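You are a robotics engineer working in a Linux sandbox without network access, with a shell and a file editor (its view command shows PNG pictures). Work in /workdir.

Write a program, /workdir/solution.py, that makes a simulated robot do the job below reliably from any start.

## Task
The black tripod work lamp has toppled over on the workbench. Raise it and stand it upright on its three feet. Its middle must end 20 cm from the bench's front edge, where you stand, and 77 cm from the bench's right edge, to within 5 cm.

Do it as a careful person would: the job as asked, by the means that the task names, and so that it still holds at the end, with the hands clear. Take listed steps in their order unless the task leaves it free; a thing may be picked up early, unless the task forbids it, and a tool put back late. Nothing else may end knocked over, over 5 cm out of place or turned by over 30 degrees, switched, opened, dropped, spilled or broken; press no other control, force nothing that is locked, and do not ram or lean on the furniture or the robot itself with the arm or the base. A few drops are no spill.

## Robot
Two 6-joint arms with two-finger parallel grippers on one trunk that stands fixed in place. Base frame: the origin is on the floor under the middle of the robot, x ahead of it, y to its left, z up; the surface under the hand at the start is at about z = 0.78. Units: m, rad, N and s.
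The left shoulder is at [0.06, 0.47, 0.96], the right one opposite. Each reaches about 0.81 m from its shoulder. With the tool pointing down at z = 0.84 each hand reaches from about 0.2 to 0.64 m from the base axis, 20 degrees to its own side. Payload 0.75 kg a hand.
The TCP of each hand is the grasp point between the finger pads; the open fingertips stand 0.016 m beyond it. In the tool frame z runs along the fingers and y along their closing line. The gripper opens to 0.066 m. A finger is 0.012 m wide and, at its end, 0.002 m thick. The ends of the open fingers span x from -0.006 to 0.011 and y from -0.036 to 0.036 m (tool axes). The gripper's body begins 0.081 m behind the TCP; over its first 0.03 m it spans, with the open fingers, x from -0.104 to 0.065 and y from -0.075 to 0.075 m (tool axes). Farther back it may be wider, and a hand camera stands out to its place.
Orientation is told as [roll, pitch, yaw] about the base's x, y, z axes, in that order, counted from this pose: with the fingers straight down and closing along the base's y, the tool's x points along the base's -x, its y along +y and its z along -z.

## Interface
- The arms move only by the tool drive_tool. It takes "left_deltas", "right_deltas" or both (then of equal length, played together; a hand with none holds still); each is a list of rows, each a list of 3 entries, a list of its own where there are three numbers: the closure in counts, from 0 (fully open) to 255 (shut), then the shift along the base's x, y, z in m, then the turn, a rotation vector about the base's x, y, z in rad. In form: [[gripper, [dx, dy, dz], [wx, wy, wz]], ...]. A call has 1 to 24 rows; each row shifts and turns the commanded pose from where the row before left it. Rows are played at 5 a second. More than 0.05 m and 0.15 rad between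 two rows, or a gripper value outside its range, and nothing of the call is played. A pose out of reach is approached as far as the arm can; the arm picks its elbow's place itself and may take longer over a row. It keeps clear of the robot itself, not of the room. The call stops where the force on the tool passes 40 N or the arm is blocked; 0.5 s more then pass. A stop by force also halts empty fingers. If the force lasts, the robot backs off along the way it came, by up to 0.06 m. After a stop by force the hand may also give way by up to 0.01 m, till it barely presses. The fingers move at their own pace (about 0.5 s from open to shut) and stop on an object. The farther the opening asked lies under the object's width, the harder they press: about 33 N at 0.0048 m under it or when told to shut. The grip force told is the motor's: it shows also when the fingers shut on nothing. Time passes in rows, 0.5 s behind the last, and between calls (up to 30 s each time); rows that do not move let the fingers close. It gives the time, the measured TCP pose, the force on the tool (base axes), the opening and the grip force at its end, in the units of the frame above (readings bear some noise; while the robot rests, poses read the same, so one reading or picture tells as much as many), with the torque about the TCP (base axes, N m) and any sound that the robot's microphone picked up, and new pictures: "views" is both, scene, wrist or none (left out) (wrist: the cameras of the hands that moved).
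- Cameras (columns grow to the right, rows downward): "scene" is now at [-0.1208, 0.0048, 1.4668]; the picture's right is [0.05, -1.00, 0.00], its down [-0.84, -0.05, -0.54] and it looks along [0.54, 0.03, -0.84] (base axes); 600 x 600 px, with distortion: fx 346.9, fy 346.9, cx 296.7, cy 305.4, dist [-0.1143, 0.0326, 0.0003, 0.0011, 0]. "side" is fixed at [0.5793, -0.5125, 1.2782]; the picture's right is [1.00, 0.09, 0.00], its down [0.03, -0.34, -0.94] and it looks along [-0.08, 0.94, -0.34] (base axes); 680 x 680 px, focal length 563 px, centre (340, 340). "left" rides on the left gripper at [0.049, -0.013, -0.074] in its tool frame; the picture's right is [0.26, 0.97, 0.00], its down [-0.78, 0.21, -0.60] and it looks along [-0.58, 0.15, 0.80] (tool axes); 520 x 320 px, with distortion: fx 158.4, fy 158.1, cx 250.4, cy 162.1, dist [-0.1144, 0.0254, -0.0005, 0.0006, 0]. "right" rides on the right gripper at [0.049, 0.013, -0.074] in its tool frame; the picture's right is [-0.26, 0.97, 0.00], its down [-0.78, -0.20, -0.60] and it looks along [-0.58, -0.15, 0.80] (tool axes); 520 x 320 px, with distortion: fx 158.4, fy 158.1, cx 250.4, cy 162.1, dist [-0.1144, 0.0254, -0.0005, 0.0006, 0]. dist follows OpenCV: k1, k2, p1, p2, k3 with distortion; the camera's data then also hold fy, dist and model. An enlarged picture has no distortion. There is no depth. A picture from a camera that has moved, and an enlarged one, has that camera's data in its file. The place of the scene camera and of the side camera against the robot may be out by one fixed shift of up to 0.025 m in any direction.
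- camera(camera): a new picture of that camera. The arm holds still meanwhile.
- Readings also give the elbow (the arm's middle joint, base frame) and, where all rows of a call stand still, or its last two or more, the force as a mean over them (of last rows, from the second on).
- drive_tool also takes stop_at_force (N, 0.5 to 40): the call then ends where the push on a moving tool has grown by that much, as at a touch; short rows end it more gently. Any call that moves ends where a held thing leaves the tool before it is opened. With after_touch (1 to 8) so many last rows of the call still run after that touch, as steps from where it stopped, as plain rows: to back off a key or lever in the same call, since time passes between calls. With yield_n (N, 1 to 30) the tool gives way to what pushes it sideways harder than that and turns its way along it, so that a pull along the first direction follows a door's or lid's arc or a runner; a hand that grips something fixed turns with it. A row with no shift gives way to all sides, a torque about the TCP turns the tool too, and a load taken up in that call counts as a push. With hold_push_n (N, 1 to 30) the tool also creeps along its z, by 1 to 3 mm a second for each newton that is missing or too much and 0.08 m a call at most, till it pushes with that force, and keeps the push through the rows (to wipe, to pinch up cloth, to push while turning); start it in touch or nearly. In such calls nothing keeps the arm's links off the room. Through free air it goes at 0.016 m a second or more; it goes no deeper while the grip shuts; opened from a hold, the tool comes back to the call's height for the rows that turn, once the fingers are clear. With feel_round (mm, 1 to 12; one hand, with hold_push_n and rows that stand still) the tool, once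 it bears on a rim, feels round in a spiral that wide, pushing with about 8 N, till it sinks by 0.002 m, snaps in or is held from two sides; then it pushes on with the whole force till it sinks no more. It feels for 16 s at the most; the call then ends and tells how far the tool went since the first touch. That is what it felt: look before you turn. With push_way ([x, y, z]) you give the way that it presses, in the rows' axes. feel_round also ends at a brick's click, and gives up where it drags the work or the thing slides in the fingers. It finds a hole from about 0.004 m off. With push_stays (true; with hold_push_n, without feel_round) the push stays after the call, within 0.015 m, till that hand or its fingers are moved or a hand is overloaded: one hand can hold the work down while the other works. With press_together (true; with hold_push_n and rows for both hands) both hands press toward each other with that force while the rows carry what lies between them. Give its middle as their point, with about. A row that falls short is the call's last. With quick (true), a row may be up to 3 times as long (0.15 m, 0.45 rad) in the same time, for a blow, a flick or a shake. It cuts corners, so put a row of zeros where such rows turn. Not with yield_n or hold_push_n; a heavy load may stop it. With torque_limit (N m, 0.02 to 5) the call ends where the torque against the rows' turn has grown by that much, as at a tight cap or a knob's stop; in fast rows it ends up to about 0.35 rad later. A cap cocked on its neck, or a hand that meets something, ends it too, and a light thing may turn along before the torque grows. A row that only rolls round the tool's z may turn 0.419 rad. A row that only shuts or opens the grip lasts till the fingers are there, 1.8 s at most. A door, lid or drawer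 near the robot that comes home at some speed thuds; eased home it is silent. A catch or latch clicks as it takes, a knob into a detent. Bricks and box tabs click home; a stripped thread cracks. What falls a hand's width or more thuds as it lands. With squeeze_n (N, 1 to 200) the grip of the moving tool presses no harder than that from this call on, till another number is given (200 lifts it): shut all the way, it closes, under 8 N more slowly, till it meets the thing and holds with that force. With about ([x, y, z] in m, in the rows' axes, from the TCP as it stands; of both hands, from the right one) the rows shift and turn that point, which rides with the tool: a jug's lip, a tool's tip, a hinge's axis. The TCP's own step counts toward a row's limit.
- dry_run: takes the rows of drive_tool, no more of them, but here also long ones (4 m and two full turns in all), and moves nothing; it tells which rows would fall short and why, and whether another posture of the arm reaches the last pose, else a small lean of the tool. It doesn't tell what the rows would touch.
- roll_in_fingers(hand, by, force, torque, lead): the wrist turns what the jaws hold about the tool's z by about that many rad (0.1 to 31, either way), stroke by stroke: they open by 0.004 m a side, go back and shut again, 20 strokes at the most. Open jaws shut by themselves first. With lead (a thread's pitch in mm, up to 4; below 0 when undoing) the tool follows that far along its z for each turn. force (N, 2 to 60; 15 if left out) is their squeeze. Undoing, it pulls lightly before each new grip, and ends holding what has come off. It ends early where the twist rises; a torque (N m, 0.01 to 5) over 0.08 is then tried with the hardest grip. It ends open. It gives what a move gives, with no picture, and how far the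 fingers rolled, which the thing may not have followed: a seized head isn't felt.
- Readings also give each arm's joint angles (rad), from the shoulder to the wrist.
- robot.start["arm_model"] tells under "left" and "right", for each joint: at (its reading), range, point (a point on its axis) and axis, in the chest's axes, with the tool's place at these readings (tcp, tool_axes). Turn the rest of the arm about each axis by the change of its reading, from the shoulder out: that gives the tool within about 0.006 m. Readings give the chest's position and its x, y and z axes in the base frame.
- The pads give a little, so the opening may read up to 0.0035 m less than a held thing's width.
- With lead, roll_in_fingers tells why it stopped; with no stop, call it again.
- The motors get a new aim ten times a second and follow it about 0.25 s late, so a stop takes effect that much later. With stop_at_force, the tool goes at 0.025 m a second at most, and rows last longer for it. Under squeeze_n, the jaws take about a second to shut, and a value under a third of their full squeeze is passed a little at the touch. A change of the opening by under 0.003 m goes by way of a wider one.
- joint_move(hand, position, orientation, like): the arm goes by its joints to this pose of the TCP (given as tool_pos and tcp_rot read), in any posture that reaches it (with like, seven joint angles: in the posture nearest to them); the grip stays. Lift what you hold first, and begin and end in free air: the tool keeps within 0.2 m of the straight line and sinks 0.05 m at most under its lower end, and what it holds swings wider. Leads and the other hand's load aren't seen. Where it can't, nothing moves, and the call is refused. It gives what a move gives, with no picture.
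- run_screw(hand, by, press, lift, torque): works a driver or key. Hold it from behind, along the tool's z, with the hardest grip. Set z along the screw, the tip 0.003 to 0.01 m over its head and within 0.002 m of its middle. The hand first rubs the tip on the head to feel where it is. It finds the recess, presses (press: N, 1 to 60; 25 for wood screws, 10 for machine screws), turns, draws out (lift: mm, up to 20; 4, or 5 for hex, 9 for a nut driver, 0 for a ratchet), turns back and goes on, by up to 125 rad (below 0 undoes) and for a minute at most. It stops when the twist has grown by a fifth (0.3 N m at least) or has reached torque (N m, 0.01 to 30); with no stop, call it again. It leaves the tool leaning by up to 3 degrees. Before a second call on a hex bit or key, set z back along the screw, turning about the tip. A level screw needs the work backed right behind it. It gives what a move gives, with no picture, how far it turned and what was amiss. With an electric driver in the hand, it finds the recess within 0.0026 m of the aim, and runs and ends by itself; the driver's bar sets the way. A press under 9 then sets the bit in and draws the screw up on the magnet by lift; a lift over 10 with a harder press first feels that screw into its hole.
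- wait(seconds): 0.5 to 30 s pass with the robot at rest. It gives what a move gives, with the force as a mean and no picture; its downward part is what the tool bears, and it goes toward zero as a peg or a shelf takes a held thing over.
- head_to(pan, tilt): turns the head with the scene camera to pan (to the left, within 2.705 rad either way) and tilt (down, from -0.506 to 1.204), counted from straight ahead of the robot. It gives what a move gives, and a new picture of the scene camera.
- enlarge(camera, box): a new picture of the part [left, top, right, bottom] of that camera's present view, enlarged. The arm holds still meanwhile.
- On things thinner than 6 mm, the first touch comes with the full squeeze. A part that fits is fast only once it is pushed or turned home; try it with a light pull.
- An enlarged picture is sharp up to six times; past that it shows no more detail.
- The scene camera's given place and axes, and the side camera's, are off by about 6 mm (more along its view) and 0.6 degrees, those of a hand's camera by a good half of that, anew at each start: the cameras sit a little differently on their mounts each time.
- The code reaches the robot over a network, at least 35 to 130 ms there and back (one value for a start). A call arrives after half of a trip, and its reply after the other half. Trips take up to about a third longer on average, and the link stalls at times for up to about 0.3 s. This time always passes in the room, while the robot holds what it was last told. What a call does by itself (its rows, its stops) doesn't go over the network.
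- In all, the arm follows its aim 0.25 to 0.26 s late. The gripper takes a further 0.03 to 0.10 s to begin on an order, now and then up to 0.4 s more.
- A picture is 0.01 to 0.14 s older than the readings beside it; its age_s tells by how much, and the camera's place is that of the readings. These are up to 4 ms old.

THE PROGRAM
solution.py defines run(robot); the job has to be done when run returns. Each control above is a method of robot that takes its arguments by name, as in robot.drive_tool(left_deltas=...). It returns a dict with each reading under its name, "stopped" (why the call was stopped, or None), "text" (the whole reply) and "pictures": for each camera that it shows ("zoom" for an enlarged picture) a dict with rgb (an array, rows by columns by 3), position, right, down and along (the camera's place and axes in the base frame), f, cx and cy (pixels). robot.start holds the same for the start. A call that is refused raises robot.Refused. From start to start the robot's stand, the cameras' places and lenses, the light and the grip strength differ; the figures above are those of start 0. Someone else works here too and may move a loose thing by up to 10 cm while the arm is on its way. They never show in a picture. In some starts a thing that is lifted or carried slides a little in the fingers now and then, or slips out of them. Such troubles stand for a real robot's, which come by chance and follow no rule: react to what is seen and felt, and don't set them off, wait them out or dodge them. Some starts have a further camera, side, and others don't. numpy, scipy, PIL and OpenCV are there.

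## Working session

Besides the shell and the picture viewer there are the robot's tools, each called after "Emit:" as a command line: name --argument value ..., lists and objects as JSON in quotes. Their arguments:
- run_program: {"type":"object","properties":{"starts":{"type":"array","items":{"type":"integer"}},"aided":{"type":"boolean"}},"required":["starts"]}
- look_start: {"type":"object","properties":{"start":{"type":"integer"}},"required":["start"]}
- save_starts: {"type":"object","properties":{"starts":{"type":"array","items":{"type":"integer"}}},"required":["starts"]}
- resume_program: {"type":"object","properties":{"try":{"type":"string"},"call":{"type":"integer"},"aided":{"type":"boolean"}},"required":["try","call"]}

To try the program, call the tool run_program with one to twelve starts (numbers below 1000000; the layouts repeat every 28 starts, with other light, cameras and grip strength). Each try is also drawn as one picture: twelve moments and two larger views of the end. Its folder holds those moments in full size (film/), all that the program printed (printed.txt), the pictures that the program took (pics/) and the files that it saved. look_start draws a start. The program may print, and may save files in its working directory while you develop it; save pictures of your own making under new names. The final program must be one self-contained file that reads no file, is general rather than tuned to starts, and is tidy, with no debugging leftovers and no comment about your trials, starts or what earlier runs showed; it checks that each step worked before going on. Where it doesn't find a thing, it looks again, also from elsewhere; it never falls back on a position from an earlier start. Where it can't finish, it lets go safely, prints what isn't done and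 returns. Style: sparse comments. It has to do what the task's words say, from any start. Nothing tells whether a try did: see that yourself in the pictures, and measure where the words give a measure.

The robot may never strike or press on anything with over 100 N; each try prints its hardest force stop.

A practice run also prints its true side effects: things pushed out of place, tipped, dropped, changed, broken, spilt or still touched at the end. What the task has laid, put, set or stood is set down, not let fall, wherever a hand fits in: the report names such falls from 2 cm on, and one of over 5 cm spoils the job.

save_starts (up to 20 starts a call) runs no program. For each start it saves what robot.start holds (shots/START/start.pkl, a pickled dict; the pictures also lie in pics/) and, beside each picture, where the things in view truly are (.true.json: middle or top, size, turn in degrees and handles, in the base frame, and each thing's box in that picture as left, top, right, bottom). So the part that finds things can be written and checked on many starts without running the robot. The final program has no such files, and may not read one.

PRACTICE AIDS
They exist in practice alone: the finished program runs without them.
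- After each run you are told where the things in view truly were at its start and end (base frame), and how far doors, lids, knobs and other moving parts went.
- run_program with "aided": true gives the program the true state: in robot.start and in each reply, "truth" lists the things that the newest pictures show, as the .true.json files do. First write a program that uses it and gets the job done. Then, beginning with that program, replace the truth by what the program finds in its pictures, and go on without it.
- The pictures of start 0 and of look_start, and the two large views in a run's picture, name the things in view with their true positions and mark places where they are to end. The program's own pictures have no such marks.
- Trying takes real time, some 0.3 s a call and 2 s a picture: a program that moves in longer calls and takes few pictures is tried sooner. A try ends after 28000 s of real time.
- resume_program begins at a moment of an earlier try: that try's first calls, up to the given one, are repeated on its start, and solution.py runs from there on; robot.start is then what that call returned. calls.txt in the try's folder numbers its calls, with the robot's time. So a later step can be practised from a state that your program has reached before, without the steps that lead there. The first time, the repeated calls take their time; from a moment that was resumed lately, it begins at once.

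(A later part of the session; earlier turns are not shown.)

View /workdir/v/a.png

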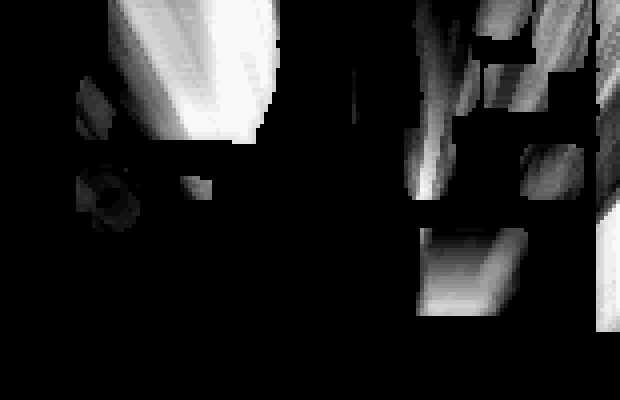

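```bash
cd /workdir && ls && wc -l src/*.py && cat src/a_geom.py src/b_vision.py
```

```text
ba.pkl
ba.py
bench0.pkl
dev.py
exp1.py
exp_common.py
fits.pkl
mont.py
pics
runs
shape.py
shots
solution.py
src
start0
t1.py
t2.py
t3.py
t4.py
tab.py
tri.py
v
  154 src/a_geom.py
  184 src/b_vision.py
   79 src/c_bench.py
  120 src/d_arm.py
  107 src/e_plan.py
  234 src/f_job.py
  878 total
"""Raise the toppled tripod work lamp and stand it at its place on the bench."""
from collections import namedtuple
from itertools import product

import cv2
import numpy as np
from scipy.ndimage import distance_transform_edt, map_coordinates
from scipy.spatial import ConvexHull
from scipy.spatial.distance import cdist
from scipy.spatial.transform import Rotation

FROM_FRONT, FROM_RIGHT = 0.20, 0.77
BENCH_Z, RIM, TALLEST, STAND_ABOVE_BENCH = 0.78, 0.014, 0.25, 0.06
UP = np.array([0.0, 0.0, 1.0])
DOWN = np.diag([-1.0, 1.0, -1.0])


class Trouble(Exception):
    """A step did not work."""


# ---------------------------------------------------------------- geometry

def unit(v):
    return np.asarray(v, float) / np.linalg.norm(v)


def turn(rotvec):
    return Rotation.from_rotvec(rotvec).as_matrix()


def rotvec(R):
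    return Rotation.from_matrix(R).as_rotvec()


def pose(R=np.eye(3), p=(0, 0, 0)):
    T = np.eye(4)
    T[:3, :3], T[:3, 3] = R, p
    return T


def apply(T, X):
    return np.asarray(X) @ T[:3, :3].T + T[:3, 3]


def turned_about(T, w, point):
    R = turn(w)
    return pose(R, point - R @ point) @ T


def shifted(T, d):
    return pose(p=d) @ T


def difference(A, B, point=(0, 0, 0)):
    """Distance and angle between two poses of one body, measured at a point of it."""
    return (np.linalg.norm(apply(A, point) - apply(B, point)),
            np.linalg.norm(rotvec(A[:3, :3] @ B[:3, :3].T)))


def lean(T):
    return np.arccos(np.clip(T[2, 2], -1, 1))


def levelling(v):
    """Shortest turn that makes v point up."""
    axis = np.cross(v, UP)
    return axis / max(np.linalg.norm(axis), 1e-9) * np.arccos(np.clip(v[2], -1, 1))


def gap(a, b):
    """Least distance between two sets of balls (x, y, z, radius)."""
    a, b = a.reshape(-1, 4), b.reshape(-1, 4)
    return (cdist(a[:, :3], b[:, :3]) - a[:, 3:] - b[:, 3]).min()


def carried(balls, poses):
    """The balls at each of the poses."""
    poses = np.asarray(poses).reshape(-1, 4, 4)
    centres = balls[:, :3] @ poses[:, :3, :3].transpose(0, 2, 1) + poses[:, None, :3, 3]
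    return np.dstack([centres, np.broadcast_to(balls[:, 3], centres.shape[:2])])


def radial(angle):
    return np.array([np.cos(angle), np.sin(angle), 0.0])


# ---------------------------------------------------------------- the lamp
# Lamp frame: origin between the soles, z up the column, x along the head's hinge.

def rod(a, b, ra, rb):
    w = unit(b - a)
    u = unit(np.cross(w, [0.0, 1.0, 0.0]))
    t = np.linspace(0, 2 * np.pi, 16, endpoint=False)
    ring = np.outer(np.cos(t), u) + np.outer(np.sin(t), np.cross(w, u))
    return np.r_[a + ra * ring, b + rb * ring]


def block(z, half, r):
    signs = np.array([[i, j, k] for i in (-1, 1) for j in (-1, 1) for k in (-1, 1)])
    corner = np.array(half) - r + r * np.r_[np.eye(3), np.ones((1, 3)) / np.sqrt(3)]
    return np.concatenate([z * UP + s * corner for s in signs])


LEGS = [radial(np.radians(a)) for a in (48, 168, 288)]
FEET = np.array([0.1715 * e for e in LEGS])
COLLARS = [(0.0967 * e + 0.094 * UP, 0.0837 * e + 0.1083 * UP) for e in LEGS]
RODS = ([(f + 0.012 * UP, a, 0.0062) for f, (a, _) in zip(FEET, COLLARS)]
        + [(b, 0.012 * e + 0.186 * UP, 0.0078) for e, (_, b) in zip(LEGS, COLLARS)]
        + [(0.2193 * UP, 0.296 * UP, 0.0088), (0.15 * UP, 0.1848 * UP, 0.0088)])
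HUB, HINGE = 0.202 * UP, 0.3177 * UP
# Halfway between the column and the centre of a box round the three feet.
MIDDLE = 0.017 * radial(np.radians(140))
BLACK_PARTS = 9


class Shape:
    """The lamp with its head tipped by `nod`: convex parts (the black ones first), and balls that fill it."""

    def __init__(self, nod=0.0):
        self.nod = nod
        head = turned_about(pose(), [nod, 0, 0], HINGE)
        self.parts = ([rod(f, f + 0.0137 * UP, 0.0149, 0.0104) for f in FEET]
                      + [rod(a, b, 0.0104, 0.0104) for a, b in COLLARS]
                      + [rod(0.1848 * UP, 0.2193 * UP, 0.0219, 0.0219),
                         block(0.3105, (0.0105, 0.0138, 0.0147), 0.003),
                         apply(head, block(0.3653, (0.0498, 0.0158, 0.0343), 0.005))]
                      + [rod(a, b, r, r) for a, b, r in RODS])
        points = np.concatenate(self.parts)
        self.hull = points[ConvexHull(points).vertices]
        self.balls = np.array(
            [[*p, r] for a, b, r in RODS for p in np.linspace(a, b, 7)]
            + [[*(f + 0.007 * UP), 0.015] for f in FEET] + [[*(a + b) / 2, 0.012] for a, b in COLLARS]
            + [[*HUB, 0.023], [*HINGE, 0.018]]
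            + [[*apply(head, [x, 0, z]), 0.021] for x in (-0.034, 0, 0.034) for z in (0.348, 0.383)])

    def lowest(self, T):
        return apply(T, self.hull)[:, 2].min()

    def resting_poses(self):
        """Upright, and lying on each pair of feet and the head; the hub over the origin."""
        turns, feet = [np.eye(3)], np.concatenate(self.parts[:3])
        for e in LEGS:
            for angle in np.radians(np.arange(85, 120, 0.25)):
                R = turn(levelling(np.cos(angle) * UP + np.sin(angle) * e))
                if (self.parts[BLACK_PARTS - 1] @ R[2]).min() <= (feet @ R[2]).min():
                    break
            turns.append(R)
        return [pose(R, [*-(R @ HUB)[:2], -self.lowest(pose(R))]) for R in turns]


SHAPES = [Shape(nod) for nod in np.radians(np.arange(0, 51, 5))]


# ---------------------------------------------------------------- seeing the lamp

class Picture:
    def __init__(self, data, shift=0.0):
        self.rgb = np.asarray(data["rgb"])
        self.height, self.width = self.rgb.shape[:2]
        self.position = np.array(data["position"], float) + shift
        self.axes = np.array([data["right"], data["down"], data["along"]], float)
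        self.f = np.array([data["f"], data.get("fy", data["f"])], float)
        self.centre = np.array([data["cx"], data["cy"]]) - 0.5
        self.dist = np.array(data.get("dist", np.zeros(5)), float)
        grey = cv2.GaussianBlur(self.rgb.mean(2).astype(np.float32), (0, 0), 0.6)
        self.grey = grey / max(np.percentile(grey, 85), 1.0)

    def depth(self, X):
        return (X - self.position) @ self.axes[2]

    def project(self, X):
        d = (X - self.position) @ self.axes.T
        q = d[..., :2] / np.maximum(d[..., 2:], 0.01)
        r2 = np.minimum((q * q).sum(-1, keepdims=True), 6.0)
        k1, k2, p1, p2 = self.dist[:4]
        q = q * (1 + k1 * r2 + k2 * r2 ** 2 + 2 * (q @ [p2, p1])[..., None]) + r2 * [p2, p1]
        return self.centre + self.f * q

    def inside(self, uv, margin=0):
        return ((uv >= margin) & (uv <= [self.width - 1 - margin, self.height - 1 - margin])).all(-1)

    def sample(self, uv, image=None):
        image = self.grey if image is None else image
        return map_coordinates(image, [uv[..., 1], uv[..., 0]], order=1, mode="nearest")

    def scale(self, X):
        """Pixels per metre at X."""
        return self.f[0] / np.maximum(self.depth(X), 0.03)


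def outline(pic, shape, T):
    """Points on the black parts' free outline: lamp point, pixel, outward normal, part."""
    cover = np.zeros((pic.height, pic.width), np.uint8)
    found = [(np.zeros((0, 3)), np.zeros((0, 2)), np.zeros((0, 2)), np.zeros(0, int))]
    for part, V in enumerate(shape.parts):
        X = apply(T, V)
        if pic.depth(X).min() < 0.02:
            continue
        uv = pic.project(X)
        a = cv2.convexHull(uv.astype(np.float32), returnPoints=False)[:, 0]
        cv2.fillConvexPoly(cover, np.round(uv[a] * 16).astype(np.int32), 1, shift=4)
        if part < BLACK_PARTS:
            b = np.roll(a, -1)
            side = uv[b] - uv[a]
            length = np.linalg.norm(side, axis=1) + 1e-9
            ends = np.cumsum(length)
            count = 60 if part == BLACK_PARTS - 1 else 36
            s = (np.arange(count) + 0.5) * ends[-1] / count
            i = np.searchsorted(ends, s)
            w = (1 - (ends[i] - s) / length[i])[:, None]
            point = V[a[i]] * (1 - w) + V[b[i]] * w
            normal = side[i, ::-1] * [1, -1] / length[i, None]
            found.append((point, pic.project(apply(T, point)), normal, np.full(count, part)))
    point, uv, normal, part = (np.concatenate(x) for x in zip(*found))
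    free = pic.inside(uv, 4)
    beside = np.round(uv[free] + 2.5 * normal[free]).astype(int)
    free[free] = cover[beside[:, 1], beside[:, 0]] == 0
    return point[free], uv[free], normal[free], part[free]


def edge_offsets(pic, uv, normal, reach):
    """Pixels along each normal to the nearest step from black to bright; nan where there is none."""
    top = np.ceil(min(reach.max(), 40))
    s = np.arange(-top - 2, top + 2.1, 0.5)
    grey = pic.sample(uv[:, None] + s[:, None] * normal[:, None])
    inner, outer, slope, s = grey[:, :-8], grey[:, 8:], grey[:, 5:-3] - grey[:, 3:-5], s[4:-4]
    step = (inner < 0.42) & (outer > 0.4) & (outer > 1.6 * inner) & (np.abs(s) <= reach[:, None])
    merit = step * slope * np.exp(-(s / reach[:, None]) ** 2)
    row, j = np.arange(len(uv)), merit.argmax(1)
    middle = (inner[row, j] + outer[row, j]) / 2
    fine = np.clip((middle - grey[row, j + 4]) / np.maximum(slope[row, j], 1e-3), -1, 1)
    return np.where(merit[row, j] > 0.02, s[j] + fine, np.nan)


def refine(pic, shape, T, doubt=(0.05, 0.012)):
    """Fit the lamp's pose to the picture's edges, starting within about `doubt` (rad, m) of it."""
    start, prior = T, np.diag(np.repeat(doubt, 3) ** -2.0)
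    for reach in (0.012, 0.009, 0.006, 0.004, 0.003, 0.002, 0.002):
        point, uv, normal, _ = outline(pic, shape, T)
        if len(uv) < 12:
            break
        scale = pic.scale(apply(T, point))
        offset = edge_offsets(pic, uv, normal, np.maximum(reach * scale, 1.5))
        ok = np.isfinite(offset)
        if ok.sum() < 12:
            break
        point, normal, edge = point[ok], normal[ok], uv[ok] + offset[ok, None] * normal[ok]
        spread = np.maximum(0.3 * reach * scale[ok], 0.5)
        for _ in range(3):
            X, hub = apply(T, point), apply(T, HUB)
            uv = pic.project(X)
            miss = ((edge - uv) * normal).sum(1) / spread
            slope = np.stack([((pic.project(X + 1e-4 * e) - uv) * normal).sum(1) for e in np.eye(3)], 1) / 1e-4
            J = np.c_[np.cross(X - hub, slope), slope] / spread[:, None]
            weight = 0.2 / (1 + miss ** 2)
            drift = np.r_[rotvec(T[:3, :3] @ start[:3, :3].T), hub - apply(start, HUB)]
            step = np.linalg.solve(J.T * weight @ J + prior, J.T @ (weight * miss) - prior @ drift)
            T = shifted(turned_about(T, step[:3], hub), step[3:])
    return T


def agreement(pic, shape, T):
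    """Per black part: the share of its outline that the picture confirms, less what it refutes."""
    point, uv, normal, part = outline(pic, shape, T)
    if len(uv) == 0:
        return np.zeros(BLACK_PARTS)
    scale = pic.scale(apply(T, point))
    slack = np.maximum(0.0012 * scale, 0.9)
    confirmed = np.abs(edge_offsets(pic, uv, normal, 2 * slack)) < slack
    refuted = pic.sample(uv - np.maximum(0.004 * scale, 1.5)[:, None] * normal) > 0.55
    votes = np.bincount(part, confirmed * 1.0 - refuted, BLACK_PARTS)
    return votes / np.maximum(np.bincount(part, minlength=BLACK_PARTS), 14)


def blob_maps(pic):
    """For a radius in pixels: how much each pixel looks like a black part with a bright surround."""
    dark = np.clip((0.55 - pic.grey) / 0.2, 0, 1)
    maps = {}

    def blobs(radius):
        r = max(int(round(radius)), 2)
        if r not in maps:
            core = cv2.GaussianBlur(dark, (0, 0), 0.4 * r)
            maps[r] = core * (1.15 - cv2.blur(dark, (5 * r, 5 * r))) - 0.5 * (1 - core)
        return maps[r]
    return blobs


def resting_guesses(pic, shape, bench_z, count=8):
    """The likeliest places of a lamp at rest, by a search over the bench."""
    cell, pad = 0.005, 60
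    xs, ys = np.arange(0.1, 1.0, cell), np.arange(-0.55, 0.9, cell)
    grid = np.stack(np.meshgrid(xs, ys, indexing="ij"), -1)
    blobs = blob_maps(pic)
    centres = np.array([V.mean(0) for V in shape.parts[:BLACK_PARTS]])
    radii = [0.012] * 3 + [0.01] * 3 + [0.02, 0.013, 0.025]
    guesses = []
    for rest in shape.resting_poses():
        spots, layers = apply(rest, centres), []
        for spot, radius in zip(spots, radii):
            X = np.dstack([grid, np.full(grid.shape[:2], bench_z + spot[2])])
            uv = pic.project(X)
            layer = pic.sample(uv, blobs(radius * pic.scale(X.mean((0, 1))))) * pic.inside(uv)
            layers.append(np.pad(cv2.dilate(layer.astype(np.float32), np.ones((3, 3))), pad))
        for yaw in np.radians(np.arange(0, 360, 3)):
            R = turn(yaw * UP)
            steps = pad + np.round(spots @ R[:2].T / cell).astype(int)
            total = sum(layer[i:i + len(xs), j:j + len(ys)] for layer, (i, j) in zip(layers, steps))
            i, j = np.unravel_index(total.argmax(), total.shape)
            guesses.append((total[i, j], pose(R, [xs[i], ys[j], bench_z]) @ rest))
    best = []
    for _, T in sorted(guesses, key=lambda g: -g[0]):
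        if all(d > 0.02 or a > 0.12 for d, a in (difference(T, B, HUB) for B in best)):
            best.append(T)
            if len(best) == count:
                break
    return best


def best_fit(pic, shape, guesses, enough=np.inf, **options):
    """The best of the refined guesses, and how many parts' worth of outline agree with it."""
    best, top = None, -np.inf
    for guess in guesses:
        T = refine(pic, shape, guess, **options)
        score = agreement(pic, shape, T).sum()
        if score > top:
            best, top = T, score
        if top >= enough:
            break
    return best, top


def best_shape(pic, shape, T):
    """The head's tip that the picture shows; the present one unless another is clearly better."""
    return max(SHAPES, key=lambda s: agreement(pic, s, T)[-1] + 0.1 * (s is shape))
```

```bash
cd /workdir && cat src/c_bench.py src/d_arm.py
```

```text
# ---------------------------------------------------------------- seeing the bench

def plane_grid(xs, ys, z):
    return np.stack(np.meshgrid(xs, ys, z, indexing="ij"), -1)


def top_mask(pic, shape, lamp):
    """Pixels with the colour of the bench top under the resting lamp, and the lamp's own pixels."""
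    log = np.log(cv2.GaussianBlur(pic.rgb.astype(np.float32), (0, 0), 1.0) + 4)
    colour = np.dstack([log[..., 1], log[..., 0] - log[..., 1], log[..., 2] - log[..., 1]])
    x, y, _ = apply(lamp, HUB)
    span = np.arange(-0.12, 0.121, 0.01)
    uv = pic.project(plane_grid(x + span, y + span, shape.lowest(lamp)).reshape(-1, 3))
    u, v = uv[pic.inside(uv)].round().astype(int).T
    bright, red, blue = np.moveaxis(colour - np.median(colour[v, u], axis=0), 2, 0)
    mask = ((bright > -0.8) & (red > -0.13) & (red < 0.17) & (np.abs(blue) < 0.11)).astype(np.uint8)
    own = np.zeros_like(mask)
    for V in shape.parts:
        cv2.fillConvexPoly(own, cv2.convexHull(pic.project(apply(lamp, V)).round().astype(np.int32)), 1)
    return cv2.medianBlur(mask | cv2.dilate(own, np.ones((7, 7))), 3).astype(np.float32)


def find_edge(pic, mask, z, inward, depths, along):
    """The straight border of the top on the side opposite to `inward`, as (normal, offset), or None."""
    across = np.cross(UP, inward)
    X = depths[None, :, None] * inward + along[:, None, None] * across + z * UP
    uv = pic.project(X)
    seen = pic.inside(uv, 2)
    top = (pic.sample(uv, mask) > 0.5) & seen
    solid = cv2.erode(top.astype(np.uint8), np.ones((1, 21)), anchor=(0, 0), borderValue=0)
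    first, rows = solid.argmax(1), np.arange(len(along))
    ok = (first > 5) & seen[rows, np.maximum(first - 5, 0)]
    s, d = along[ok], depths[first[ok]]
    if len(s) == 0:
        return None
    members = np.zeros(len(s), bool)
    for slope in np.arange(-0.3, 0.3, 0.005):
        near = np.abs((d - slope * s)[:, None] - (d - slope * s)) < 0.004
        members = max(members, near[near.sum(1).argmax()], key=np.sum)
    if members.sum() * abs(along[1] - along[0]) < 0.2:
        return None
    slope, offset = np.polyfit(s[members], d[members], 1)
    return unit(inward - slope * across)[:2], offset / np.hypot(1, slope) - RIM


class Bench:
    """Height, edges, the lamp's place and the room that other things may take up."""
    CELL = 0.01

    def __init__(self, z, front, right):
        self.z, self.front = z, front
        self.goal = np.linalg.solve([front[0], right[0]], [front[1] + FROM_FRONT, right[1] + FROM_RIGHT])
        self.corner = np.array([0.1, -0.6, z])
        self.distance = None

    def from_front(self, X):
        return X[..., :2] @ self.front[0] - self.front[1]

    def survey(self, pic, mask):
        """A thing may be wherever the top is hidden behind a point and is covered near its foot."""
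        X = self.corner + self.CELL * plane_grid(np.arange(100), np.arange(155), np.arange(40))
        uv = pic.project(X)
        hidden = (pic.sample(uv, mask) < 0.5) & pic.inside(uv)
        covered = hidden[..., 0] & (self.from_front(X[:, :, 0]) > 2.5 * RIM)
        near = cv2.dilate(covered.astype(np.uint8), np.ones((5, 5))) > 0
        taken = hidden & near[..., None] & (X[..., 2] < self.z + TALLEST)
        taken[..., 0] = covered
        self.distance = distance_transform_edt(~taken) * self.CELL

    def clearance(self, balls):
        cells = np.moveaxis((balls[..., :3] - self.corner) / self.CELL, -1, 0)
        return map_coordinates(self.distance, cells, order=1, mode="nearest") - balls[..., 3]

    def headroom(self, balls):
        """Height above the bench, or above the robot's own stand in front of it."""
        floor = self.z + STAND_ABOVE_BENCH * (self.from_front(balls) < balls[..., 3] - 0.02)
        return balls[..., 2] - balls[..., 3] - floor


# ---------------------------------------------------------------- the arms

# The open hand as balls in the tool frame: fingers, rail, camera, bracket and wrist.
HAND = np.array([[0, s * y, z, r] for s in (-1, 1)
                 for y, z, r in ((0.037, 0.011, 0.005), (0.045, -0.02, 0.012), (0.054, -0.055, 0.02))]
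                + [[x, y, -0.097, 0.016] for x in (-0.02, 0.015) for y in (-0.06, -0.03, 0, 0.03, 0.06)]
                + [[0.053, y, -0.083, 0.014] for y in (-0.013, 0.013)]
                + [[-0.075, 0, -0.106, 0.025], [-0.115, 0, -0.113, 0.032]]
                + [[0, 0, z, 0.042] for z in (-0.13, -0.165, -0.2)])


class Kinematics:
    """Waist, shoulder, elbow and a spherical wrist; angles as in the readings, less the fixed one."""
    MOVING = [0, 1, 3, 4, 5, 6]

    def __init__(self, model, chest):
        point = np.array(model["point"]) + chest
        self.shoulder = point[1]
        self.upper = np.linalg.norm(point[3] - point[1])
        self.fore = np.linalg.norm(point[5] - point[3])
        self.hand = np.linalg.norm(np.array(model["tcp"]) + chest - point[5])
        self.sign = np.sign(model["axis"][0][2])
        heading = radial(self.sign * model["at"][0])
        self.bend = np.arctan2((point[3] - point[1]) @ heading, (point[3] - point[1])[2]) - model["at"][1]
        self.low, self.high = np.array(model["range"])[self.MOVING].T

    def forward(self, q):
        """For rows of joint angles: the tool's poses, and the hand and forearm as balls."""
        upper = Rotation.from_euler("ZY", np.c_[self.sign * q[:, 0], q[:, 1] + self.bend]).as_matrix()
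        fore = Rotation.from_euler("ZY", np.c_[self.sign * q[:, 0], q[:, 1] + q[:, 2]]).as_matrix()
        elbow = self.shoulder + self.upper * upper[:, :, 2]
        tools = np.tile(np.eye(4), (len(q), 1, 1))
        tools[:, :3, :3] = fore @ Rotation.from_euler("ZYZ", q[:, 3:] * [self.sign, 1, self.sign]).as_matrix()
        tools[:, :3, 3] = elbow + self.fore * fore[:, :, 2] + self.hand * tools[:, :3, 2]
        links = elbow[:, None] + np.linspace(0, self.fore, 7)[:, None] * fore[:, None, :, 2]
        return tools, np.hstack([carried(HAND, tools), np.dstack([links, np.full(links.shape[:2], 0.045)])])

    def inverse(self, tools):
        """Joint angles along a path of poses, elbow up and wrist bent forward; None if out of reach."""
        tools = np.asarray(tools)
        w = tools[:, :3, 3] - self.hand * tools[:, :3, 2] - self.shoulder
        d = np.linalg.norm(w, axis=1)
        if d.max() > self.upper + self.fore - 0.008 or np.hypot(w[:, 0], w[:, 1]).min() < 0.08:
            return None
        heading, slope = np.arctan2(w[:, 1], w[:, 0]), np.arccos(w[:, 2] / d)
        upper = slope - np.arccos((self.upper ** 2 + d * d - self.fore ** 2) / (2 * self.upper * d))
        fore = slope + np.arccos((self.fore ** 2 + d * d - self.upper ** 2) / (2 * self.fore * d))
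        M = Rotation.from_euler("ZY", np.c_[heading, fore]).as_matrix().transpose(0, 2, 1) @ tools[:, :3, :3]
        q = np.c_[self.sign * heading, upper - self.bend, fore - upper + self.bend,
                  self.sign * np.arctan2(M[:, 1, 2], M[:, 0, 2]), np.arccos(np.clip(M[:, 2, 2], -1, 1)),
                  self.sign * np.arctan2(M[:, 2, 1], -M[:, 2, 0])]
        return np.unwrap(q, axis=0)

    def margin(self, q):
        """Radians left to the nearest joint limit or to a straight wrist."""
        return -np.inf if q is None else min((q - self.low).min(), (self.high - q).min(), q[..., 4].min() - 0.2)


class Arm:
    """One arm, with all places given as the scene camera sees them."""

    def __init__(self, robot, hand):
        self.robot, self.hand, self.grip, self.reading = robot, hand, 0, robot.start
        self.model = Kinematics(robot.start["arm_model"][hand], np.array(robot.start["chest position"]))
        self.side = np.sign(self.model.shoulder[1])
        self.shift = np.zeros(3)

    def calibrate(self, change):
        self.shift = self.shift + change
        self.model.shoulder = self.model.shoulder + change

    def read(self, name):
        return np.array(self.reading[f"{self.hand}_{name}"])

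    @property
    def tool(self):
        R = Rotation.from_euler("xyz", self.read("tcp_rot")).as_matrix() @ DOWN
        return pose(R, self.read("tool_pos") + self.shift)

    @property
    def joints(self):
        return self.read("joint angles")[Kinematics.MOVING]

    @property
    def park(self):
        return pose(DOWN, self.model.shoulder + [0.27, 0.03 * self.side, 0.2])

    def picture(self):
        return Picture(self.robot.camera(camera=self.hand)["pictures"][self.hand], self.shift)

    def play(self, rows):
        for i in range(0, len(rows), 24):
            self.reading = self.robot.drive_tool(**{f"{self.hand}_deltas": rows[i:i + 24]})
            self.log()  # DEV
            if self.reading["stopped"]:
                raise Trouble(f"the {self.hand} arm was {self.reading['stopped']}")

    def follow(self, tools, step=0.03, angle=0.12):
        rows, last = [], self.tool
        for T in tools:
            d, w = T[:3, 3] - last[:3, 3], rotvec(T[:3, :3] @ last[:3, :3].T)
            n = max(int(np.ceil(max(np.linalg.norm(d) / step, np.linalg.norm(w) / angle))), 1)
            rows += [[self.grip, (d / n).tolist(), (w / n).tolist()]] * n
            last = T
        self.aim = last  # DEV
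        self.play(rows)

    def nudge(self, d, step=0.01):
        self.follow([shifted(self.tool, d)], step)

    def set_grip(self, grip):
        self.grip = grip
        self.aim = self.tool  # DEV
        self.play([[grip, [0, 0, 0], [0, 0, 0]]] * 4)

    def log(self):  # DEV
        T = self.tool  # DEV
        print("  t", self.reading["time"], self.hand[0], T[:3, 3].round(3), "err", ((T - self.aim)[:3, 3] * 1000).round(), np.degrees(rotvec(T[:3, :3] @ self.aim[:3, :3].T)).round(), "F", self.read("force").round(), "w", self.read("grip_width"), "q", self.joints.round(1), self.reading["stopped"] or "")  # DEV
```

```bash
cd /workdir && cat src/e_plan.py src/f_job.py; cat dev.py; cat t4.py
```

```text
# ---------------------------------------------------------------- planning

CARRY_HEIGHT, HOVER, RETREAT, STAGES = 0.035, 0.15, 0.11, 12
Plan = namedtuple("Plan", "arm grasp path")


def backed(tool, distance):
    return tool @ pose(p=[0, 0, -distance])


def shortfall(value, wanted):
    return max(1 - value / wanted, 0.0) ** 2


def raising_path(shape, lamp, bench, place, yaw, lead):
    """Lamp poses from where it rests to upright at `place`, its lowest point just above the bench."""
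    tilt, path = levelling(lamp[:3, 2]), []
    end = place - (turn(yaw * UP) @ turn(tilt) @ lamp[:3, :3] @ MIDDLE)[:2]
    for s in np.linspace(0, 1, STAGES + 1):
        R = turn(s ** (1 / lead) * yaw * UP) @ turn(s ** lead * tilt) @ lamp[:3, :3]
        T = pose(R, [*((1 - s) * lamp[:2, 3] + s * end), 0])
        path.append(shifted(T, (bench.z + CARRY_HEIGHT - shape.lowest(T)) * UP))


def path_cost(shape, path, bench):
    """How near the lamp comes to other things, and its feet to the edge; None if too near."""
    landing = shifted(path[-1], -CARRY_HEIGHT * UP)
    edge = bench.from_front(apply(landing, FEET)).min() - 0.015
    room = bench.clearance(carried(shape.balls, [*path, landing])).min(1)
    if edge < 0.015 or room[-1] < 0.005 or room[2:].min() < min(0.0, room[0]):
        return None
    return shortfall(edge, 0.07) + shortfall(room[2:].min(), 0.06) + shortfall(room[-1], 0.06)


def grasps(shape):
    """Tool poses across the hub in the lamp's frame, with the room that each leaves to the lamp."""
    for angle in np.radians(np.arange(3, 360, 7.5)):
        for x in (-UP, UP):
            z = -radial(angle)
            G = pose(np.c_[x, np.cross(z, x), z], HUB + 0.002 * UP + 0.003 * z)
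            room = gap(carried(HAND[6:], [backed(G, d) for d in (0, 0.03, 0.06, 0.09)]), shape.balls)
            if room > 0.01:
                yield G, room


def best_plan(arms, shape, lamp, bench, place):
    """The arm, grasp and way up with the most room in the joints and on the bench, or None."""
    paths = []
    for lead in (1, 2):
        for yaw in np.radians(np.arange(-180, 180, 10)):
            path = raising_path(shape, lamp, bench, place, yaw, lead)
            cost = path_cost(shape, path, bench)
            if cost is not None:
                paths.append((cost + 0.1 * abs(yaw) + 0.05 * (lead - 1), path))
    paths.sort(key=lambda p: p[0])
    best, least = None, np.inf
    for arm, (G, room) in product(arms, list(grasps(shape))):
        approach = [backed(lamp @ G, d) for d in (HOVER, HOVER / 2, 0)]
        if arm.model.margin(arm.model.inverse(approach)) < 0.05:
            continue
        for cost, path in paths:
            cost += shortfall(room, 0.03)
            if cost > least:
                break
            landing = shifted(path[-1] @ G, -CARRY_HEIGHT * UP)
            q = arm.model.inverse([*approach, *(path @ G), landing, backed(landing, RETREAT)])
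            margin = arm.model.margin(q)
            if margin < 0.05:
                continue
            balls = arm.model.forward(q)[1]
            above, beside = bench.headroom(balls).min(), bench.clearance(balls).min()
            forearm = min(gap(b[len(HAND):], l) for b, l in zip(balls[3:], carried(shape.balls, path)))
            if min(above, beside, forearm) < 0.01:
                continue
            cost += (2 * shortfall(margin, 0.5) + shortfall(above, 0.04) + shortfall(beside, 0.05)
                     + shortfall(forearm, 0.04) + 0.3 * np.abs(np.diff(q, axis=0)).max())
            if cost < least:
                best, least = Plan(arm, G, path), cost
    return best


def free_way(arm, target, bench, lamp_balls):
    """Tool poses to `target`, straight in joint space or by way of one posture that gives more room."""
    model, here = arm.model, arm.joints
    there = model.inverse([target])
    if there is None:
        raise Trouble("a pose is out of reach")
    detours = np.random.default_rng(0).normal([0, -0.25, -0.15, 0, 0, 0], [0.35, 0.3, 0.3, 0.3, 0.3, 0.3], (150, 6))
    middle = (here + there[0]) / 2
    best, least = None, np.inf
    for via in [middle, *(middle + detours)]:
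        if via is not middle and model.margin(via) < 0.1:
            continue
        legs = [np.linspace(a, b, int(np.abs(b - a).max() / 0.08) + 2)[1:] for a, b in ((here, via), (via, there[0]))]
        q = np.concatenate(legs)
        tools, balls = model.forward(q)
        room = np.minimum(bench.headroom(balls), bench.clearance(balls)).min(1)
        room = np.minimum(room, [gap(b, lamp_balls) for b in balls])
        cost = 0.01 * len(q) + sum(shortfall(r, 0.09) for r in room) + 20 * shortfall(room.min(), 0.04)
        if cost < least:
            best, least = tools, cost
        if via is middle and room.min() > 0.07:
            break
    return best


# ---------------------------------------------------------------- the job

GOOD_ENOUGH, TOLERANCE, ATTEMPTS = 0.02, 0.05, 8
HEAD_POSES = [(0.0, 0.85), (-0.3, 0.85), (0.3, 0.85), (0.0, 1.1)]


class Job:
    def __init__(self, robot):
        self.robot = robot
        self.arms = [Arm(robot, "left"), Arm(robot, "right")]
        self.shape, self.lamp, self.bench, self.view = SHAPES[0], None, None, None

    # -- looking

    def enlarged(self, T, margin=0.03):
        """A new, enlarged scene picture of the lamp at T."""
        X = apply(T, self.shape.hull)
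        uv, size = self.view.project(X), np.array([self.view.width, self.view.height])
        half = min(np.ptp(uv, axis=0).max() / 2 + margin * self.view.scale(X).max(), size.min() / 2)
        centre = np.clip((uv.min(0) + uv.max(0)) / 2, half, size - half)
        box = [int(v) for v in np.r_[centre - half, centre + half]]
        return Picture(self.robot.enlarge(camera="scene", box=box)["pictures"]["zoom"])

    def search(self, pic):
        """The resting lamp in a picture as (shape, pose, score)."""
        z, best = self.bench.z if self.bench else BENCH_Z, (None, None, -np.inf)
        for shape in dict.fromkeys([self.shape, *SHAPES[::5]]):
            T, score = best_fit(pic, shape, resting_guesses(pic, shape, z))
            best = max(best, (shape, T, score), key=lambda b: b[2])
            if best[2] > 4.5:
                break
        return best

    def confirm(self, shape, guesses):
        """Fit the lamp in an enlarged picture, and keep the result if the picture bears it out."""
        pic = self.enlarged(guesses[0], 0.05)
        T, _ = best_fit(pic, shape, guesses, enough=5.5)
        shape = best_shape(pic, shape, T)
        T, score = best_fit(pic, shape, [T])
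        print("look", agreement(pic, shape, T).round(1), round(score, 1), "hub", apply(T, HUB).round(3), "lean", np.degrees(lean(T)).round(1), "yaw", np.degrees(np.arctan2(T[1, 2], T[0, 2])).round(), "nod", np.degrees(shape.nod).round(), "low", round(shape.lowest(T), 4))  # DEV
        if score < 3.5:
            return False
        self.shape, self.lamp = shape, T
        return True

    def look(self, head=HEAD_POSES[0]):
        self.view = Picture(self.robot.head_to(pan=head[0], tilt=head[1])["pictures"]["scene"])
        shape, T, score = self.search(self.view)
        return score > 1.5 and self.confirm(shape, [T])

    def find_lamp(self):
        """With the arms parked: by the head's camera, else from above by the hands' cameras."""
        if any(self.look(head) for head in HEAD_POSES):
            return
        self.view = Picture(self.robot.head_to(pan=HEAD_POSES[0][0], tilt=HEAD_POSES[0][1])["pictures"]["scene"])
        for arm, inward in product(self.arms, (0.05, 0.25)):
            arm.follow([pose(turn([0, -0.4, 0]) @ DOWN, arm.model.shoulder + [0.25, 0, 0.32])])
            arm.nudge([0, -inward * arm.side, 0], 0.03)
            shape, T, score = self.search(arm.picture())
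            arm.nudge([0, inward * arm.side, 0], 0.03)
            arm.follow([arm.park])
            near = [shifted(T, [i, j, 0]) for i, j in product((0, -0.02, 0.02), repeat=2)]
            if score > 2.5 and self.confirm(shape, near):
                return
        raise Trouble("the lamp is nowhere to be seen")

    def find_bench(self):
        """Measures the bench once, and the things on it each time."""
        mask = top_mask(self.view, self.shape, self.lamp)
        if self.bench is None:
            z, pic, top, front, right = self.shape.lowest(self.lamp), self.view, mask, None, None
            for pan, tilt in HEAD_POSES[1:] + HEAD_POSES[:1]:
                front = front or find_edge(pic, top, z, radial(0), np.arange(0.05, 0.6, 0.002), np.arange(-0.5, 0.7, 0.01))
                right = right or find_edge(pic, top, z, radial(np.pi / 2), np.arange(-1.0, -0.2, 0.002), np.arange(-1.1, -0.25, 0.01))
                if front and right:
                    break
                pic = Picture(self.robot.head_to(pan=pan, tilt=tilt)["pictures"]["scene"])
                top = top_mask(pic, self.shape, self.lamp)
            else:
                raise Trouble("the bench's edges are not to be seen")
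            self.bench = Bench(z, front, right)
            print("bench", z, front, right, self.bench.goal)  # DEV
            for arm in self.arms:
                arm.calibrate((z - BENCH_Z) * UP)
            self.bench.survey(self.view, mask)
            self.view = pic
        else:
            self.bench.survey(self.view, mask)

    def miss(self):
        """How far the lamp stands from its place; infinite unless it is on its three feet."""
        feet = apply(self.lamp, FEET)[:, 2] - self.bench.z
        if lean(self.lamp) > 0.06 or np.abs(feet).max() > 0.015:
            return np.inf
        return np.linalg.norm(apply(self.lamp, MIDDLE)[:2] - self.bench.goal)

    # -- moving

    def travel(self, arm, target):
        arm.follow(free_way(arm, target, self.bench, carried(self.shape.balls, self.lamp)), 0.04, 0.14)

    def take_hold(self, arm, G):
        """Close in on the hub under the hand camera's guidance, and grip it. Returns the lamp's pose in the hand."""
        lamp = self.lamp
        self.travel(arm, backed(lamp @ G, HOVER))
        spread = [0, -0.015, 0.015, -0.03, 0.03]
        for distance in (0.09, 0.045, 0.015, 0.0, 0.0, 0.0, None):
            guesses = [shifted(lamp, arm.tool[:3, :2] @ d) for d in sorted(product(spread, repeat=2), key=np.linalg.norm)]
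            pic = arm.picture()
            lamp, score = best_fit(pic, self.shape, guesses[:25 if distance == 0.09 else 9], enough=2.4)
            off = np.linalg.inv(arm.tool) @ lamp @ G
            print(" wrist", agreement(pic, self.shape, lamp).round(1), round(score, 1), "off", (off[:3, 3] * 1000).round(), np.degrees(rotvec(off[:3, :3])).round())  # DEV
            if score < 1.2:
                raise Trouble("the lamp is no longer where it was")
            if np.linalg.norm(off[:3, 3]) < (0.004 if distance is not None else 0.008):
                break
            if distance is None:
                raise Trouble("the hand did not get to the hub")
            arm.follow([backed(lamp @ G, distance)], 0.012, 0.05)
        arm.set_grip(255)
        if abs(arm.read("grip_width") - 0.041) > 0.006:
            raise Trouble("the fingers did not close on the hub")
        held = np.linalg.inv(arm.tool) @ lamp
        held[1, 3] -= apply(held, HUB)[1]
        held = self.in_hand(arm, held)
        if not self.confirm(self.shape, [self.lamp, arm.tool @ held]):
            raise Trouble("the lamp is no longer where it was")
        arm.calibrate(apply(self.lamp, HUB) - apply(arm.tool @ held, HUB))
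        print(" shift", arm.shift.round(4))  # DEV
        return held

    def in_hand(self, arm, held):
        """The lamp's pose in the tool frame, by the hand's camera; it may have slid or swung."""
        pic, tool = arm.picture(), arm.tool
        slides = (0, 0.012, -0.012) if arm.read("grip_width") > 0.03 else np.arange(-0.09, 0.091, 0.015)
        moves = sorted(product(slides, np.arange(-3, 4) * 0.15), key=lambda m: abs(m[0]) + 0.1 * abs(m[1]))
        guesses = [tool @ pose(turn([0, swing, 0])) @ held @ pose(p=slide * UP) for slide, swing in moves]
        T, score = best_fit(pic, self.shape, guesses, enough=1.6, doubt=(0.04, 0.006))
        new = np.linalg.inv(tool) @ T
        print(" held", agreement(pic, self.shape, T).round(1), round(score, 1), "hub", (apply(new, HUB) * 1000).round(), "turn", np.degrees(rotvec(new[:3, :3] @ held[:3, :3].T)).round(1))  # DEV
        return new if score > 0.7 else held

    def observe(self, arm, held):
        """Updates the held lamp's pose from both cameras."""
        if arm.read("grip_width") < 0.008:
            raise Trouble("the lamp slipped out of the fingers")
        held = self.in_hand(arm, held)
        expected = arm.tool @ held
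        pic = self.enlarged(expected)
        hub = apply(expected, HUB)
        guesses = [expected] + [turned_about(expected, s * 0.08 * e, hub) for e in np.eye(3) for s in (-1, 1)]
        T, score = best_fit(pic, self.shape, guesses, enough=3.0, doubt=(0.06, 0.005))
        self.lamp = T if score > 1.0 else expected
        print(" scene", agreement(pic, self.shape, T).round(1), round(score, 1), "diff", ((apply(T, HUB) - hub) * 1000).round(), np.degrees(rotvec(T[:3, :3] @ expected[:3, :3].T)).round(1), "lean", np.degrees(lean(T)).round(1), "low", round(self.shape.lowest(T) - self.bench.z, 3), "mid", (1000 * (apply(T, MIDDLE)[:2] - self.bench.goal)).round())  # DEV
        return held

    def move_lamp(self, arm, poses):
        tools = np.asarray(poses) @ np.linalg.inv(self.lamp) @ arm.tool
        if arm.model.margin(arm.model.inverse([arm.tool, *tools])) < -0.05:
            raise Trouble("the arm cannot follow the way with this grip")
        arm.follow(tools, 0.015, 0.07)

    def lower(self, arm):
        """Down in small steps till the bench bears the lamp, then ease the push off."""
        step, stalled = 0.008, 0
        for _ in range(20):
            before = arm.tool[2, 3]
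            arm.nudge(-step * UP, step / 2)
            stalled = stalled + 1 if before - arm.tool[2, 3] < 0.4 * step else 0
            push = arm.read("force")[2]
            if push > 24 or (stalled >= 2 and push > 10):
                arm.nudge(step * UP)
                return
        raise Trouble("the lamp did not touch down")

    def stand_up(self, plan):
        arm, path = plan.arm, plan.path
        held = self.take_hold(arm, plan.grasp)
        for _ in range(3):
            arm.nudge((self.bench.z + CARRY_HEIGHT + 0.005 - self.shape.lowest(self.lamp)) * UP)
            held = self.observe(arm, held)
            if self.shape.lowest(self.lamp) > self.bench.z + 0.02:
                break
        for stage in np.split(path[1:], 4):
            self.move_lamp(arm, stage)
            held = self.observe(arm, held)
        above = shifted(path[-1], -0.01 * UP)
        for _ in range(3):
            for _ in range(3):
                self.move_lamp(arm, [above])
                held = self.observe(arm, held)
                if lean(self.lamp) < 0.04 and difference(self.lamp, above, HUB)[0] < 0.01:
                    break
            self.lower(arm)
            held = self.observe(arm, held)
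            if lean(self.lamp) < 0.1 and self.shape.lowest(self.lamp) < self.bench.z + 0.012:
                return
        raise Trouble("the lamp does not come to stand level")

    def withdraw(self, arm):
        if arm.grip:
            arm.set_grip(0)
        arm.follow([backed(arm.tool, RETREAT)], 0.012)
        self.travel(arm, arm.park)

    def work(self):
        for arm in self.arms:
            arm.follow([shifted(arm.tool, max(arm.park[2, 3] - arm.tool[2, 3], 0) * UP), arm.park], 0.04)
        for attempt in range(ATTEMPTS + 1):
            self.find_lamp()
            self.find_bench()
            print("miss", self.miss())  # DEV
            if self.miss() < GOOD_ENOUGH or attempt == ATTEMPTS:
                break
            plan = best_plan(self.arms, self.shape, self.lamp, self.bench, self.bench.goal)
            if plan is None:
                break
            print("plan", plan.arm.hand, (self.lamp @ plan.grasp)[:3, 2].round(2), plan.grasp[2, 0], (plan.path[-1] @ plan.grasp)[:3, 2].round(2), apply(plan.path[-1], FEET)[:, :2].round(2).tolist())  # DEV
            try:
                self.stand_up(plan)
            except Trouble as trouble:
                print(f"Trying again: {trouble}")
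            self.withdraw(plan.arm)
        if self.miss() > TOLERANCE:
            raise Trouble("the lamp does not stand at its place")


def run(robot):
    job = Job(robot)
    try:
        job.work()
        print(f"Done: the lamp stands {100 * job.miss():.1f} cm from its place.")
    except Trouble as trouble:
        print(f"Not done: {trouble}.")
import glob,json,pickle,time,os
from PIL import Image
exec(''.join(open(f).read() for f in sorted(glob.glob('/workdir/src/*.py'))))
np.set_printoptions(precision=3,suppress=True,linewidth=200)
def load(path):
    path=path.replace('.png','').replace('.json','')
    d=json.load(open(path+'.json')); d['rgb']=np.array(Image.open(path+'.png').convert('RGB')); return Picture(d)
def draw(pic,T,k=1,im=None,shape=None):
    shape=shape or SHAPES[0]
    if im is None: im=cv2.resize(pic.rgb,None,fx=k,fy=k,interpolation=cv2.INTER_CUBIC)
    for i,V in enumerate(shape.parts):
        X=apply(T,V)
        if pic.depth(X).min()<0.02: continue
        h=cv2.convexHull(((pic.project(X)+.5)*k-.5).astype(np.float32));cv2.polylines(im,[np.round(h*16).astype(np.int32)],True,(0,255,0) if i<9 else (0,128,255),1,cv2.LINE_AA,4)
    return im
BOXC=0.035*radial(np.radians(140.5))+0.1625*UP
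def true_pose(centre):
    z=unit([0.296,0.945,-0.139]);x=np.array([-0.68,0.31,0.663]);x=unit(x-z*(x@z));R=np.c_[x,np.cross(z,x),z]
    return pose(R,np.array(centre)-R@BOXC)
from dev import *
class R: start=pickle.load(open('shots/3/start.pkl','rb'))
arms=[Arm(R,'left'),Arm(R,'right')];sh=SHAPES[0]
pic=load('runs/006_start0/pics/004_scene');T,sc=best_fit(pic,sh,resting_guesses(pic,sh,0.78));print(sc)
m=top_mask(pic,sh,T);z=sh.lowest(T)
f=find_edge(pic,m,z,radial(0),np.arange(0.05,0.6,0.002),np.arange(-0.5,0.7,0.01))
r=find_edge(pic,m,z,radial(np.pi/2),np.arange(-1,-0.2,0.002),np.arange(-1.1,-0.25,0.01))
B=Bench(z,f,r);B.survey(pic,m);print(f,r,B.goal)
print([(round(np.degrees(np.arctan2(-G[1,2],-G[0,2]))),G[2,0],round(r,3)) for G,r in grasps(sh)][:24])
t=time.time();p=best_plan(arms,sh,T,B,B.goal);print(time.time()-t)
print(p.arm.hand,(T@p.grasp)[:3,2],p.grasp[2,0],(p.path[-1]@p.grasp)[:3,2],apply(p.path[-1],FEET)[:,:2],p.arm.model.inverse(p.path@p.grasp).round(2))
h=(B.distance==0).sum(2);Image.fromarray(cv2.resize((h*10).astype(np.uint8)[::-1,::-1],None,fx=4,fy=4,interpolation=0)).save('v/a.png')
pickle.dump((z,f,r,B.distance,T),open('bench0.pkl','wb'))
```

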